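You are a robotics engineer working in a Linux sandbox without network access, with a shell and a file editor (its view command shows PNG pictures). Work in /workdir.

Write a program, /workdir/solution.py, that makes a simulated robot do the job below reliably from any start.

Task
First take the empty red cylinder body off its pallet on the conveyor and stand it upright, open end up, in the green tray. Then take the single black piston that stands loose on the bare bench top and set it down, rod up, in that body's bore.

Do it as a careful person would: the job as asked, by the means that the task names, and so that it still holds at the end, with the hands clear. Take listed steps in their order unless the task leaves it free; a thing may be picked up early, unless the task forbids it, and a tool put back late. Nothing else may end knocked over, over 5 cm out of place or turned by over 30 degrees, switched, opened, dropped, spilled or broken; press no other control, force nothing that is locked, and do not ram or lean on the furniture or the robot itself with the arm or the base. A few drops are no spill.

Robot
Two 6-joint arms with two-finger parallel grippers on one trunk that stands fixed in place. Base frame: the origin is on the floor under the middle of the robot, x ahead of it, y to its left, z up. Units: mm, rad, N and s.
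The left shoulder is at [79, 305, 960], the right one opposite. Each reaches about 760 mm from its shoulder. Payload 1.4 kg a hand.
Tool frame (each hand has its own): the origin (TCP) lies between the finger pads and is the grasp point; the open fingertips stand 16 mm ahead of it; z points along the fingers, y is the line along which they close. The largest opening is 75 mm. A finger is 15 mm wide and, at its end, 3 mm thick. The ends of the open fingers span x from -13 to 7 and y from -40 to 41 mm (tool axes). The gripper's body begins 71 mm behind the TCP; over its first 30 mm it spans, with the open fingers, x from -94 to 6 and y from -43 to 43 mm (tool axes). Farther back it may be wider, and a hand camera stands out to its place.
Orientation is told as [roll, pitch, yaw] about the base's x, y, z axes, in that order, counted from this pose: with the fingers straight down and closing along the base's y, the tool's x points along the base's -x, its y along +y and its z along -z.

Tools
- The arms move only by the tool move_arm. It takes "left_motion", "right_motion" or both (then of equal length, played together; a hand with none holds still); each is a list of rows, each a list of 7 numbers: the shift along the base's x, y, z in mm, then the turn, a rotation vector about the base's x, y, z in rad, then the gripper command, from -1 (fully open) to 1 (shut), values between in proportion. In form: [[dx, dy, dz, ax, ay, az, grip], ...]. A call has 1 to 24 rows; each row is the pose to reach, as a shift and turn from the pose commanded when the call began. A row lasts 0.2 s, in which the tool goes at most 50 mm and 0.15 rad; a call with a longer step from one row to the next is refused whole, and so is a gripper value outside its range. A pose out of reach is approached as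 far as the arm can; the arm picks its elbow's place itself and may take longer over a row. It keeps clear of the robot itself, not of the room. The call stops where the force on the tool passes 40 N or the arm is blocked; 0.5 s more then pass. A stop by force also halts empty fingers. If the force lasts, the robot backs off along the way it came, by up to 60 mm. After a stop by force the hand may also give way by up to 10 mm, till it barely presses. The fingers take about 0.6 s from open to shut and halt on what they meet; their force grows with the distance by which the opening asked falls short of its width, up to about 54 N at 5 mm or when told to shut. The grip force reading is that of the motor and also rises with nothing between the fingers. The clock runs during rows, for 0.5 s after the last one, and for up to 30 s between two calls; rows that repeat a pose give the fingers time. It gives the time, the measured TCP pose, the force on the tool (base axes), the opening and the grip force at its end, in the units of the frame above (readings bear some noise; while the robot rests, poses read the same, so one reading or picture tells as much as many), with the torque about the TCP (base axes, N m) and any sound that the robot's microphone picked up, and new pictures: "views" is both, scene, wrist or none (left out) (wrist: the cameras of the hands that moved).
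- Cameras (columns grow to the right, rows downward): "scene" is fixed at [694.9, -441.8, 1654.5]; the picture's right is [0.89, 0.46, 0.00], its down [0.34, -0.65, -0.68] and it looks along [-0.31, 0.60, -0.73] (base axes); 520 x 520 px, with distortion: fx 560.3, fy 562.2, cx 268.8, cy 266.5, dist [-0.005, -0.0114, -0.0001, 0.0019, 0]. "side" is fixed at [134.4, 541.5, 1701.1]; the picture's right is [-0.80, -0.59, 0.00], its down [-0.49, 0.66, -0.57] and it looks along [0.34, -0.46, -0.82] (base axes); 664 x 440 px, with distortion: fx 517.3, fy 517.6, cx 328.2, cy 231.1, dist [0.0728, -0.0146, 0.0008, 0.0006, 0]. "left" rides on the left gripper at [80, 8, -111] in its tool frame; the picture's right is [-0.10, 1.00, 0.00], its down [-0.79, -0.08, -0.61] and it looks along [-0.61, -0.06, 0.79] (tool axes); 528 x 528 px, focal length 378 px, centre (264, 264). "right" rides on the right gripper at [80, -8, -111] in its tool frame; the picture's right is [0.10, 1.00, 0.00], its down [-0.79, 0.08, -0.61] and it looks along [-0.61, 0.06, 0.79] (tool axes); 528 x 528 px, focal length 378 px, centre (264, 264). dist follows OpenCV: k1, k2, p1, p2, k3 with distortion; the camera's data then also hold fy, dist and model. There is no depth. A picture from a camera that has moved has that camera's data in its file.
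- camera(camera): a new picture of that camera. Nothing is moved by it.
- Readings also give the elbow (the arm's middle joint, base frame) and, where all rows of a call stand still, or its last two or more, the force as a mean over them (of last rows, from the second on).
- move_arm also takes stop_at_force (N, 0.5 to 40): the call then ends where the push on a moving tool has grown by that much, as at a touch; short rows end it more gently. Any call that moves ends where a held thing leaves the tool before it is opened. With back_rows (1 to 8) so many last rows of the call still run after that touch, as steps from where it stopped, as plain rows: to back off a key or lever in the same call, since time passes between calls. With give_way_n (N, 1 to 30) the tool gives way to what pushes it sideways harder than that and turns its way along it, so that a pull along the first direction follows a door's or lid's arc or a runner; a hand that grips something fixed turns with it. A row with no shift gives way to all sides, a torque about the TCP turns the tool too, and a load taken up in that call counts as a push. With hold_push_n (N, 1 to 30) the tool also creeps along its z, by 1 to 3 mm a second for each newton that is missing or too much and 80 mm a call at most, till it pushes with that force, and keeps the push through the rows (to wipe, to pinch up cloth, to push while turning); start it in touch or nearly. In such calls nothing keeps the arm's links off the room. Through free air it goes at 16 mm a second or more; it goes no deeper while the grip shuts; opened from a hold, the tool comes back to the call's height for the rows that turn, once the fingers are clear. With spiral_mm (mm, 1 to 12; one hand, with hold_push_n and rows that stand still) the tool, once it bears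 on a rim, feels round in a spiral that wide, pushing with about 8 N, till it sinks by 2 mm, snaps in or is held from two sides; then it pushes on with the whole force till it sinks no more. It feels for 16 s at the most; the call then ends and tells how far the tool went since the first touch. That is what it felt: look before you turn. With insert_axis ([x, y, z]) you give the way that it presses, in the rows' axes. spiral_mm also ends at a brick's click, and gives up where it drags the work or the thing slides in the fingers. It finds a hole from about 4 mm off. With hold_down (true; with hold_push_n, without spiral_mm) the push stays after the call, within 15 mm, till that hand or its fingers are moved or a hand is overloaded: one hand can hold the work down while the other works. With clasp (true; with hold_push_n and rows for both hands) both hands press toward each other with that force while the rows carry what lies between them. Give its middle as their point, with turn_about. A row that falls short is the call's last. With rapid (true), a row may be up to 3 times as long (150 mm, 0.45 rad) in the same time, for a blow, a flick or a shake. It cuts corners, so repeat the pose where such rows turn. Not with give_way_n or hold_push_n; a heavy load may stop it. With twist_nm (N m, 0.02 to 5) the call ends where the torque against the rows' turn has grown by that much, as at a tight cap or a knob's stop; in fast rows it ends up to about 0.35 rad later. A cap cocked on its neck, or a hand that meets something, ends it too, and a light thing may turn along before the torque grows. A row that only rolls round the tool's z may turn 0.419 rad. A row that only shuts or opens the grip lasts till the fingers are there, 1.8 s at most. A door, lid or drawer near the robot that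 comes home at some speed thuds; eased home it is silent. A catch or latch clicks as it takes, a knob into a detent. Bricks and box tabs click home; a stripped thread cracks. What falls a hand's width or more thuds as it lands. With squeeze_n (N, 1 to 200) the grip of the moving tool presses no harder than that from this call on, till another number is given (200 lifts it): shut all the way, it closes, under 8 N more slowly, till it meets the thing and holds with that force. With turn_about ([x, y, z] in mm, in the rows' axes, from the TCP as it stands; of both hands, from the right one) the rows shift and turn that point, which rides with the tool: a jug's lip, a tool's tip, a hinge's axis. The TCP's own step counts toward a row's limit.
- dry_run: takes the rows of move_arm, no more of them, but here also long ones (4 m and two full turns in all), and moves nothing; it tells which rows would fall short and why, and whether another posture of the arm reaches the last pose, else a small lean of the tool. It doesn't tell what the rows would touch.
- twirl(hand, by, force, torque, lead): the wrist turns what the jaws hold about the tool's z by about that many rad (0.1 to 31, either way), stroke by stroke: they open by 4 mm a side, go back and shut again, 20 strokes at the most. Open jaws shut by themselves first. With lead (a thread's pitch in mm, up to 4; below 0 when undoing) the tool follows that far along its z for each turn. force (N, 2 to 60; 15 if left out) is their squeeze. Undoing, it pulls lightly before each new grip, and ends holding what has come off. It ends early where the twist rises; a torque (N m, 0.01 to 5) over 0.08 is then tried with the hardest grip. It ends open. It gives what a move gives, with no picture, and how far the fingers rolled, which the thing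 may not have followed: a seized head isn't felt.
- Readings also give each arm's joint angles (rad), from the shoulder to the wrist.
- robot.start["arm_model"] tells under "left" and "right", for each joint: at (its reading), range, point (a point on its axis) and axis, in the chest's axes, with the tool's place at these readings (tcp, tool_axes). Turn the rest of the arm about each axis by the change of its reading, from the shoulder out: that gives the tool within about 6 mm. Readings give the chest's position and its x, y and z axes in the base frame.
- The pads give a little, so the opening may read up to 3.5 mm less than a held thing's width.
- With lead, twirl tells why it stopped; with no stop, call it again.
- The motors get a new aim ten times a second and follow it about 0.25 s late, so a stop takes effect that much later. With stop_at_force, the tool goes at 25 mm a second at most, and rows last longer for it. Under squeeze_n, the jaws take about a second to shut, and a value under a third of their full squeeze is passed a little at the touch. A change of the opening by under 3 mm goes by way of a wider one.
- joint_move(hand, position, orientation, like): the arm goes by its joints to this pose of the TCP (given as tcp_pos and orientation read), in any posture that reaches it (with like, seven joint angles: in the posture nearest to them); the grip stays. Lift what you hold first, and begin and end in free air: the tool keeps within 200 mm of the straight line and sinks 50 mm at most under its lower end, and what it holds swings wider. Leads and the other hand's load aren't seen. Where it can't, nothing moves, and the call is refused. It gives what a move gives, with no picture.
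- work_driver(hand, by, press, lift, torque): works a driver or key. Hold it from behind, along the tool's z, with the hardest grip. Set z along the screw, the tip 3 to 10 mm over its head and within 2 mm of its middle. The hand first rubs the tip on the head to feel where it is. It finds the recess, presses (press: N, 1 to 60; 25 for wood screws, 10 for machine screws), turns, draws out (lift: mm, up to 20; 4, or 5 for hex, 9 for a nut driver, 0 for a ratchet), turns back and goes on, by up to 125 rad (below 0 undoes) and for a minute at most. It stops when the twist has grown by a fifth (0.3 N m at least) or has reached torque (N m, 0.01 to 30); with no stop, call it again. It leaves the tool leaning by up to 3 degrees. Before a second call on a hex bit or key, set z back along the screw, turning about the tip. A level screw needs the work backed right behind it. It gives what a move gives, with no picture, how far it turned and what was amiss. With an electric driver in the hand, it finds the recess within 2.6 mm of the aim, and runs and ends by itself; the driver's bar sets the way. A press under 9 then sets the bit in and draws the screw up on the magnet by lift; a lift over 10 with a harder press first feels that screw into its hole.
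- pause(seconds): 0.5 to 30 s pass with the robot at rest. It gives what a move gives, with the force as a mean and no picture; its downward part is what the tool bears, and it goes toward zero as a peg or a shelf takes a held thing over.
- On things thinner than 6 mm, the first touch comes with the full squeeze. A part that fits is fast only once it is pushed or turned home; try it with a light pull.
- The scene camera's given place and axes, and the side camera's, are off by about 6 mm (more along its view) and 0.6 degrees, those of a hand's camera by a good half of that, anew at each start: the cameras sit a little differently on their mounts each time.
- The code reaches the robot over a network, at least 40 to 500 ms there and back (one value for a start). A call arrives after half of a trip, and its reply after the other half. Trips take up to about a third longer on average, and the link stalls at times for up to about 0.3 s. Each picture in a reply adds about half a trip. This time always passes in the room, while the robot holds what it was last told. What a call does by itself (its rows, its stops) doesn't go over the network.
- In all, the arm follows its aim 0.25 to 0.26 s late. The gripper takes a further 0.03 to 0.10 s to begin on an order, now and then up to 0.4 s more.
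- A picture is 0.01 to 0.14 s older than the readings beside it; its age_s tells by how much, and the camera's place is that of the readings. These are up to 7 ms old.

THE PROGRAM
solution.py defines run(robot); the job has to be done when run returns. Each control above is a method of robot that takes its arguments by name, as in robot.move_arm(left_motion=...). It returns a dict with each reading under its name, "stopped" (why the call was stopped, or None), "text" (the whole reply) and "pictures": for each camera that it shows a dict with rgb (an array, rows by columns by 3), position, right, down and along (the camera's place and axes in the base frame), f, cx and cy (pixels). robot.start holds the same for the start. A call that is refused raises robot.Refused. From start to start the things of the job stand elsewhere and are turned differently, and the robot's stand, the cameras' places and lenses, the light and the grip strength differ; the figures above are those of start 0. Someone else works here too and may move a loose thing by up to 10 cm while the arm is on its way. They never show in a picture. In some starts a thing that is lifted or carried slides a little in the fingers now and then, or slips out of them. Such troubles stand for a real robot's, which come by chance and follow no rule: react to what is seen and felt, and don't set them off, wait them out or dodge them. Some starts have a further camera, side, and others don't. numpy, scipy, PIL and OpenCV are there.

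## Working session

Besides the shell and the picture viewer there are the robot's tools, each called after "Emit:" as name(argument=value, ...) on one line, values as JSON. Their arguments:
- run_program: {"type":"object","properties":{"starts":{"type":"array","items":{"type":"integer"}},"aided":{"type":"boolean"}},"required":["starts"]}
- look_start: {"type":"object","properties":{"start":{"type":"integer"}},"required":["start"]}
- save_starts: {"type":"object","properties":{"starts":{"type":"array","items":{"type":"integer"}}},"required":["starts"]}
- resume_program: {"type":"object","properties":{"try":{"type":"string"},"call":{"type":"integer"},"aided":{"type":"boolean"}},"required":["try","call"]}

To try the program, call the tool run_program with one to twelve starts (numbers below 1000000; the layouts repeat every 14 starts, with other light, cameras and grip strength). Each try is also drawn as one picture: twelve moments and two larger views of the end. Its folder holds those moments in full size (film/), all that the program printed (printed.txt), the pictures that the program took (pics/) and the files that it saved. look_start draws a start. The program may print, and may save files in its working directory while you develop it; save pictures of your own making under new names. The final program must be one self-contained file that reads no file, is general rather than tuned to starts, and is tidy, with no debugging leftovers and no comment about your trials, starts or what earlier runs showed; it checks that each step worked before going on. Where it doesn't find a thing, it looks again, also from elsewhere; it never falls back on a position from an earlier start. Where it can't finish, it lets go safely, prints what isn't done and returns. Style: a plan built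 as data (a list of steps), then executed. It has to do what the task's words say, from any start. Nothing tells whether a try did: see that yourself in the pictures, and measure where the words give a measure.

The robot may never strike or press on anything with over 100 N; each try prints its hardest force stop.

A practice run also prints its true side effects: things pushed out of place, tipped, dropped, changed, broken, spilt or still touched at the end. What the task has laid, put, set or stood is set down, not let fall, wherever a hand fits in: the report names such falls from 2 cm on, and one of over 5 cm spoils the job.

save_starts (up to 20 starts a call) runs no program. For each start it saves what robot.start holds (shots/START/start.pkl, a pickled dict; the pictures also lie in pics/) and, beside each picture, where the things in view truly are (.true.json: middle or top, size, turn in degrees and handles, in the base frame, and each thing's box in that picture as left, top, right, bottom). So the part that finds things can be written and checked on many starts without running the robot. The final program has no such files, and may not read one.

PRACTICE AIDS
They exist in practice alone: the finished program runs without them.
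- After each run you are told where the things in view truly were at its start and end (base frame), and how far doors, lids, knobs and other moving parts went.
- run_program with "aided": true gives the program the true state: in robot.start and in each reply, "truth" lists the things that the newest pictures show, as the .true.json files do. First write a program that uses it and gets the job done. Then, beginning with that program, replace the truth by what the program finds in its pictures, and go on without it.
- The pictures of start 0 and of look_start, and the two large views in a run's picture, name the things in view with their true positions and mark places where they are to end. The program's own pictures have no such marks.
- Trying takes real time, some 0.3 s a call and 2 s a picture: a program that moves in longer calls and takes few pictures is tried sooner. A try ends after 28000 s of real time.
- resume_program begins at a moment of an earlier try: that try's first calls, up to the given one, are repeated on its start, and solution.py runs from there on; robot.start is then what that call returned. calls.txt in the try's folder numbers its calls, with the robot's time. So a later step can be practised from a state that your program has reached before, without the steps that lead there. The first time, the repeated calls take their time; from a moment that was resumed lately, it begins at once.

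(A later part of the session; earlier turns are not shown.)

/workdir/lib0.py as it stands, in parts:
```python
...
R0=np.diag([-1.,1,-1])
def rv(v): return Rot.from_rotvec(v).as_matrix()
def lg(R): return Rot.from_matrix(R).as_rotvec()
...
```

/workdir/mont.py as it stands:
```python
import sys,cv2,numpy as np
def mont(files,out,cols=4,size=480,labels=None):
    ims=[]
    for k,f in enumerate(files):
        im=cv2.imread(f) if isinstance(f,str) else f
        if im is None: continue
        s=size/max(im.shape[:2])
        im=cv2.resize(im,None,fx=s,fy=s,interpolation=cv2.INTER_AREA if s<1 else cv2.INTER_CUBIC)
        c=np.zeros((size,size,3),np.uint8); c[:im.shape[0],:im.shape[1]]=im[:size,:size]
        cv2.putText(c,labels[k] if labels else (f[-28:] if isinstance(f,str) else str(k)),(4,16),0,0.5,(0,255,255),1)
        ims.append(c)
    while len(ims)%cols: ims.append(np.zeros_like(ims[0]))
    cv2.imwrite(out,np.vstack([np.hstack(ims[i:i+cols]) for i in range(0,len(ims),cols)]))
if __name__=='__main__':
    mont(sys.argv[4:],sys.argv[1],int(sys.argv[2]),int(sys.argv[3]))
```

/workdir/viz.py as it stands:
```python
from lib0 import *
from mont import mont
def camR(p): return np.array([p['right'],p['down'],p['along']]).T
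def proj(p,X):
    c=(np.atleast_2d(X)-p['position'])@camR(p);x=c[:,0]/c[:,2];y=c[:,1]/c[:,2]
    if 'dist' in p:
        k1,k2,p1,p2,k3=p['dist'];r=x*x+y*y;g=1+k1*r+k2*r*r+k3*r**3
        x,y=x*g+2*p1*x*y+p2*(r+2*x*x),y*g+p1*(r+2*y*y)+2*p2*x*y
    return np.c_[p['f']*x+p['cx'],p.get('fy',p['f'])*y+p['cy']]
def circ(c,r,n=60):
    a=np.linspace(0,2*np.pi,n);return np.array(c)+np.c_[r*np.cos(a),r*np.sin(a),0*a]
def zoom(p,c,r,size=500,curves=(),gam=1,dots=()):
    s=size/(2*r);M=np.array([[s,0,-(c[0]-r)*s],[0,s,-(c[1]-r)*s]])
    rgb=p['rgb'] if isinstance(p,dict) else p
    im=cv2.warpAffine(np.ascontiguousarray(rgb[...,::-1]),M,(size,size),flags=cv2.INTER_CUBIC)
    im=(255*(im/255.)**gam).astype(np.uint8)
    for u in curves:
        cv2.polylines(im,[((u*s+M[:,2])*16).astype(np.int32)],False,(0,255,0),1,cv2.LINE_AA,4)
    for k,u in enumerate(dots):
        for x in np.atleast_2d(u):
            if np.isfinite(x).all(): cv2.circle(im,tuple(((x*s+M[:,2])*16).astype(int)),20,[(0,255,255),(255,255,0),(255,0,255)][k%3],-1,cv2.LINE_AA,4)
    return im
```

View /workdir/v/a.png

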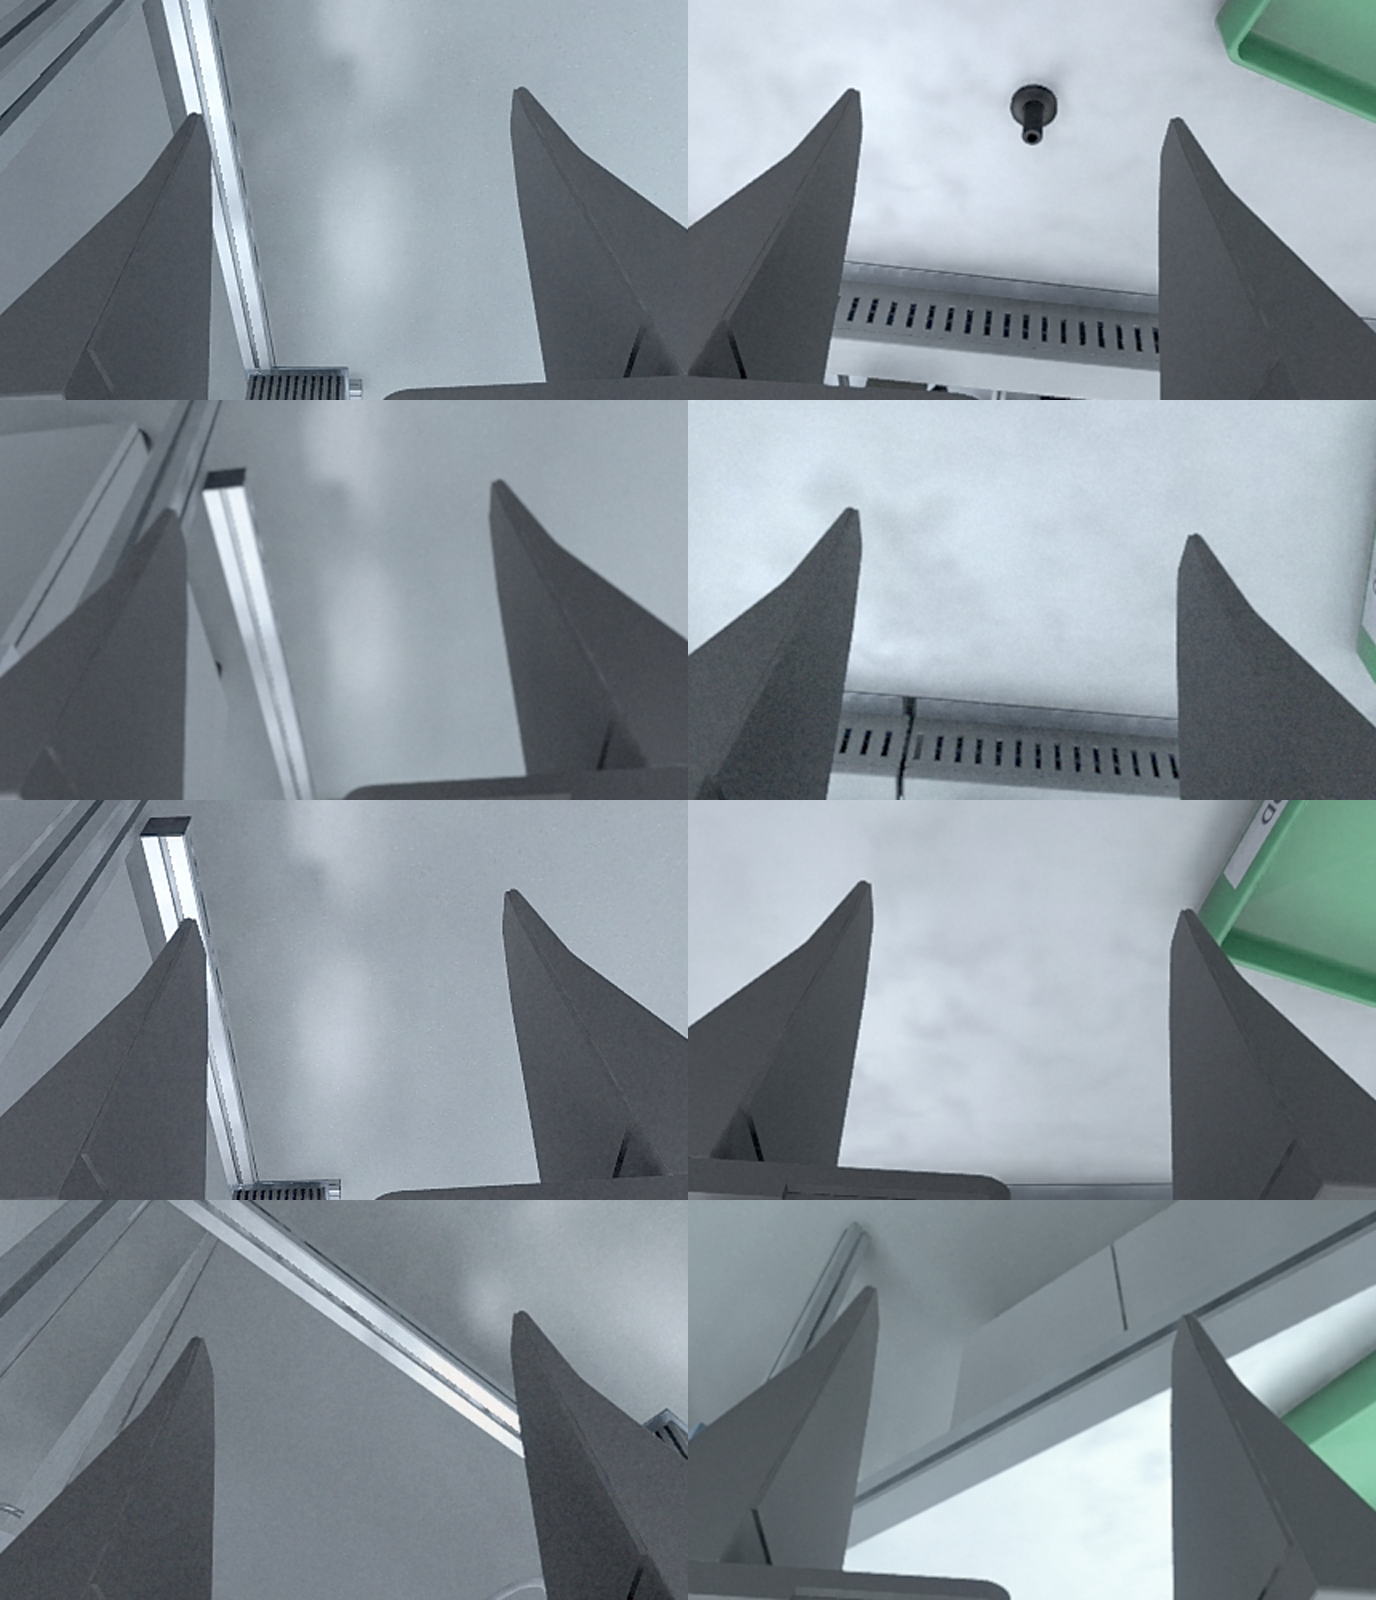

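```bash
cd /workdir && mkdir -p src && cat > src/10_base.py <<'E'
"""Stand the red cylinder body in the green tray, then set the loose piston into its bore.

The arm readings are some millimetres and degrees off, so every close move is steered by the
hand camera: known shapes are fitted to the picture and compared with the fingertips.
"""
from collections import namedtuple

import cv2
import numpy as np
from scipy import ndimage
from scipy.spatial.transform import Rotation

UP = np.array([0.0, 0.0, 1.0])
FINGERS_DOWN = np.diag([-1.0, 1.0, -1.0])


def turn(vector):
    return cv2.Rodrigues(np.asarray(vector, float))[0]


def turn_vector(matrix):
    return Rotation.from_matrix(matrix).as_rotvec()


def unit(vector):
    return vector / np.maximum(np.linalg.norm(vector, axis=-1, keepdims=True), 1e-9)


def length(vector):
    return float(np.linalg.norm(vector))


class View:
    """A picture with its camera."""

    def __init__(self, picture):
        self.rgb = np.asarray(picture["rgb"], np.float32)
        self.origin = np.array(picture["position"], float)
        self.axes = np.array([picture["right"], picture["down"], picture["along"]], float).T
        self.focal = np.array([picture["f"], picture.get("fy", picture["f"])], float)
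        self.centre = np.array([picture["cx"], picture["cy"]], float) - 0.5
        self.dist = np.array(picture.get("dist", np.zeros(5)), float)
        self.grey = self.rgb @ np.float32([0.3, 0.59, 0.11])

    def distort(self, xy):
        k1, k2, p1, p2, k3 = self.dist
        x, y = xy[..., 0], xy[..., 1]
        r = x * x + y * y
        gain = 1 + r * (k1 + r * (k2 + r * k3))
        return np.stack([x * gain + 2 * p1 * x * y + p2 * (r + 2 * x * x),
                         y * gain + 2 * p2 * x * y + p1 * (r + 2 * y * y)], -1)

    def pixels(self, local):
        xy = local[..., :2] / np.maximum(local[..., 2:], 1.0)
        return (self.distort(xy) if self.dist.any() else xy) * self.focal + self.centre

    def project(self, points):
        return self.pixels((points - self.origin) @ self.axes)

    def ray(self, pixels):
        seen = (np.asarray(pixels, float) - self.centre) / self.focal
        xy = seen
        for _ in range(5):
            xy = xy + seen - self.distort(xy)
        return unit(np.concatenate([xy, np.ones_like(xy[..., :1])], -1) @ self.axes.T)

    def on_level(self, pixels, height):
        ray = self.ray(pixels)
        return self.origin + ray * (height - self.origin[2]) / np.minimum(ray[..., 2:], -1e-3)

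    def shows(self, pixels, margin=0):
        size = np.array(self.grey.shape[::-1]) - 1
        return np.all((pixels >= margin) & (pixels <= size - margin), axis=-1)


def sample(image, pixels):
    return ndimage.map_coordinates(image, [pixels[..., 1], pixels[..., 0]], order=1, mode="nearest")


Curve = namedtuple("Curve", "pixels image seen ridge", defaults=(True, False))
Fit = namedtuple("Fit", "x support")


def find_edges(curve, reach, least):
    """Look across a curve for the nearest clear rise of its image, from its right to its left."""
    along = unit(np.gradient(curve.pixels, axis=0))
    normal = np.stack([along[:, 1], -along[:, 0]], -1)
    offsets = np.arange(-reach - 0.5, reach + 0.51, 0.5)
    spots = curve.pixels[:, None] + offsets[:, None] * normal[:, None]
    if curve.ridge:
        side = curve.ridge * normal[:, None]
        response = (sample(curve.image, spots - 0.4 * side) - sample(curve.image, spots - 1.6 * side)
                    + sample(curve.image, spots + 0.4 * side) - sample(curve.image, spots + 1.6 * side)) / 2
    else:
        response = sample(curve.image, spots + normal[:, None]) - sample(curve.image, spots - normal[:, None])
    before, middle, after = response[:, :-2], response[:, 1:-1], response[:, 2:]
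    peaks = middle * ((middle >= before) & (middle > after))
    best = np.argmax(peaks * np.exp(-0.7 * (offsets[1:-1] / reach) ** 2), axis=1)
    before, middle, after, peaks = (a[np.arange(len(best)), best] for a in (before, middle, after, peaks))
    shift = offsets[best + 1] + 0.25 * (after - before) / np.maximum(2 * middle - before - after, 1e-6)
    inside = np.all((curve.pixels > 2) & (curve.pixels < np.array(curve.image.shape[::-1]) - 3), axis=1)
    seen = inside & curve.seen
    return normal, np.where(seen & (peaks > least), shift, np.nan), seen


def fit_outline(outline, start, spread, reaches, prior=None, least=6.0):
    """Move a model's curves onto the picture's edges; the last parameter is the edges' bloom in px."""
    spread = np.append(spread, 0.25)
    prior = np.append(start if prior is None else prior, 0.0)
    x = np.append(start, 0.0)
    for reach in reaches:
        curves = outline(x[:-1])
        normal, shift, seen = map(np.concatenate, zip(*(find_edges(c, reach, least) for c in curves)))
        blooms = np.concatenate([np.full(len(c.pixels), float(not c.ridge)) for c in curves])
        pixels = np.concatenate([c.pixels for c in curves])
        columns = []
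        for step in np.diag(spread[:-1] * 1e-3):
            moved = np.concatenate([c.pixels for c in outline(x[:-1] + step)])
            columns.append(np.sum((moved - pixels) * normal, axis=1) * 1e3)
        found = np.isfinite(shift)
        slope = np.column_stack(columns + [blooms * spread[-1]])[found]
        miss = (shift - blooms * x[-1])[found]
        change = np.zeros(len(x))
        for scale in (reach, 0.5 * reach, 0.3 * reach, 0.25 * reach):
            weight = 1 / (1 + ((miss - slope @ change) / scale) ** 2) ** 2 / (0.2 + 0.02 * reach ** 2)
            change = np.linalg.solve((slope.T * weight) @ slope + np.eye(len(x)),
                                     (slope.T * weight) @ miss + (prior - x) / spread)
        x = x + change * spread
    fit_outline.last = (pixels, pixels + normal * shift[:, None], x[-1], miss - slope @ change)  # DEV
    return Fit(x[:-1], np.sum(np.abs(miss - slope @ change) < 0.8) / max(seen.sum(), 0.3 * len(seen)))
E
cat > fing.py <<'E'
exec(open('src/10_base.py').read())
from viz import *
import scipy.sparse as sp
NOM={h:(np.array([80.,8*s,-111]),None) for h,s in(('left',1),('right',-1))}
data=[]
acc={'left':[],'right':[]}
for i in range(60):
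    s=pickle.load(open(f'shots/{i}/start.pkl','rb'))
    for h in NOM:
        v=View(s['pictures'][h]);R=Rot.from_euler('xyz',s[h+'_orientation']).as_matrix()@R0
        acc[h].append(np.r_[R.T@(v.origin-s[h+'_tcp_pos']),lg(R.T@v.axes),s[h+'_finger_gap']])
        v.img=ndimage.gaussian_filter(v.grey,0.7);v.rgb=v.rgb.astype(np.uint8)
        data.append((i,h,v))
np.set_printoptions(precision=4)
for h in NOM:
    m=np.mean(acc[h],0);print(h,m,np.std(acc[h],0));NOM[h]=(m[:3],rv(m[3:6]))
np.set_printoptions(precision=2)
def shape(g):
    return np.array([[5,g[0],-30],[5,g[1],g[2]],[5,g[3],g[4]],[g[5],0,g[6]],[g[7],0,g[8]],[g[9],0,-22]])+[[g[5]-5,0,0]]*np.array([[1],[1],[1],[0],[0],[0]])
def outl(g,h,v,x):
    o,A=NOM[h];S=shape(g);cs=[]
    A=A@turn(x[3:6]);o=o+x[:3]
    for sg in(-1,1):
        P=(S+[0,37.5,0])*[1,sg,1]
        for a,b,n in zip(P[:-1],P[1:],(14,14,3,5,20)):
            t=np.linspace(0,1,n+2)[1:-1,None]
            if n==3:t=np.array([[.35],[.5],[.65]])
            u=v.pixels((a+t*(b-a)-o)@A)
            cs.append(Curve(u[::-sg],v.img))
    return cs
g=np.array([26,9,-12,2,9,5,10,-6,10,-38.])
X=np.zeros((len(data),6))
sig=np.array([3,3,3,.006,.006,.006])
for it in range(5):
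    obs=[];sup=[]
    for k,(i,h,v) in enumerate(data):
        f=fit_outline(lambda x:outl(g,h,v,x),X[k] if it>2 else np.zeros(6),sig,[25,15,8,5] if it<2 else [25,15,8,4,2],prior=np.zeros(6))
        X[k]=f.x;sup.append(f.support)
        cs=outl(g,h,v,f.x);n,sh,_=map(np.concatenate,zip(*(find_edges(c,[10,5,3,2,2][it],6) for c in cs)))
        ok=np.isfinite(sh);obs.append((n[ok],(np.concatenate([c.pixels for c in cs])+n*sh[:,None])[ok],ok))
    for gn in range(3):
        H=np.eye(10)*1e-3;b=np.zeros(10);keep=[]
        for k,(i,h,v) in enumerate(data):
            n,e,ok=obs[k]
            r=lambda z:np.sum((np.concatenate([c.pixels for c in outl(z[:10],h,v,z[10:])])[ok]-e)*n,1)
            z=np.r_[g,X[k]];r0=r(z);st=np.r_[np.ones(10),sig]*1e-3
            J=np.array([(r(z+d)-r0)/d.sum() for d in np.diag(st)]).T
            w=2/(1+(r0/[3,1.5,.7,.5,.5][it])**2)
            HH=(J.T*w)@J;bb=-(J.T*w)@r0;HH[10:,10:]+=np.diag(1/sig**2);bb[10:]-=X[k]/sig**2
            K=np.linalg.inv(HH[10:,10:]);H+=HH[:10,:10]-HH[:10,10:]@K@HH[10:,:10];b+=bb[:10]-HH[:10,10:]@K@bb[10:];keep.append((K,HH,bb))
        dg=np.linalg.solve(H,b);g=g+dg
        for k,(K,HH,bb) in enumerate(keep):X[k]+=K@(bb[10:]-HH[10:,:10]@dg)
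    print(it,np.percentile(sup,[0,5,50]),g,X.mean(0),X.std(0)*[1,1,1,57,57,57])
print(shape(g));print([(d[0],d[1],round(s,2)) for d,s in zip(data,sup) if s<.7]);print(np.abs(X).max(0))
mont([zoom(data[k][2].rgb,c,70,500,curves=[c.pixels for c in outl(g,*data[k][1:],X[k])],gam=.6) for k,c in((3,(150,260)),(3,(370,270)),(4,(370,260)))],'v/a.png',3,500)
E
time python3 fing.py
```

```text
left [  80.4105    7.8872 -110.5943   -0.4967   -0.5475    1.6017   75.0067] [0.2107 0.2632 0.1578 0.0012 0.0013 0.001  0.0655]
right [  80.3788   -7.9726 -111.2328   -0.5339   -0.4837    1.4158   75.0067] [0.3314 0.3183 0.1612 0.0013 0.0012 0.001  0.0655]
0 [0.16 0.18 0.23] [ 23.83   8.38 -15.77   2.17  13.88   6.81  15.34  -6.33  15.21 -33.12] [ 0.   -0.16  0.91  0.   -0.   -0.  ] [3.19 2.26 3.42 0.67 0.19 0.26]
1 [0.65 0.66 0.71] [ 19.51   8.42 -17.46   2.45  14.42   6.37  14.23  -6.25  14.65 -32.44] [ 0.   -0.19  0.09  0.   -0.   -0.  ] [2.92 2.13 3.56 0.22 0.13 0.2 ]
2 [0.65 0.69 0.73] [ 15.27   8.21 -16.35   2.55  14.27   6.27  14.12  -6.18  14.58 -32.55] [ 0.   -0.22  0.03  0.   -0.   -0.  ] [2.92 2.12 3.57 0.17 0.13 0.2 ]
3 [0.76 0.8  0.86] [ 14.65   7.66 -13.69   2.58  14.22   6.27  14.05  -6.14  14.5  -32.62] [ 0.   -0.18 -0.03  0.   -0.   -0.  ] [2.97 2.11 3.54 0.15 0.17 0.2 ]
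4 [0.85 0.88 0.95] [ 14.68   7.42 -12.73   2.61  14.18   6.3   14.05  -6.13  14.53 -32.65] [ 0.   -0.17 -0.01  0.   -0.   -0.  ] [2.97 2.12 3.54 0.15 0.17 0.19]
[[  6.3   14.68 -30.  ]
 [  6.3    7.42 -12.73]
 [  6.3    2.61  14.18]
 [  6.3    0.    14.05]
 [ -6.13   0.    14.53]
 [-32.65   0.   -22.  ]]
[]
[ 8.    5.67 11.35  0.01  0.01  0.01]
real	0m14.507s
user	0m14.205s
sys	0m0.427s
```

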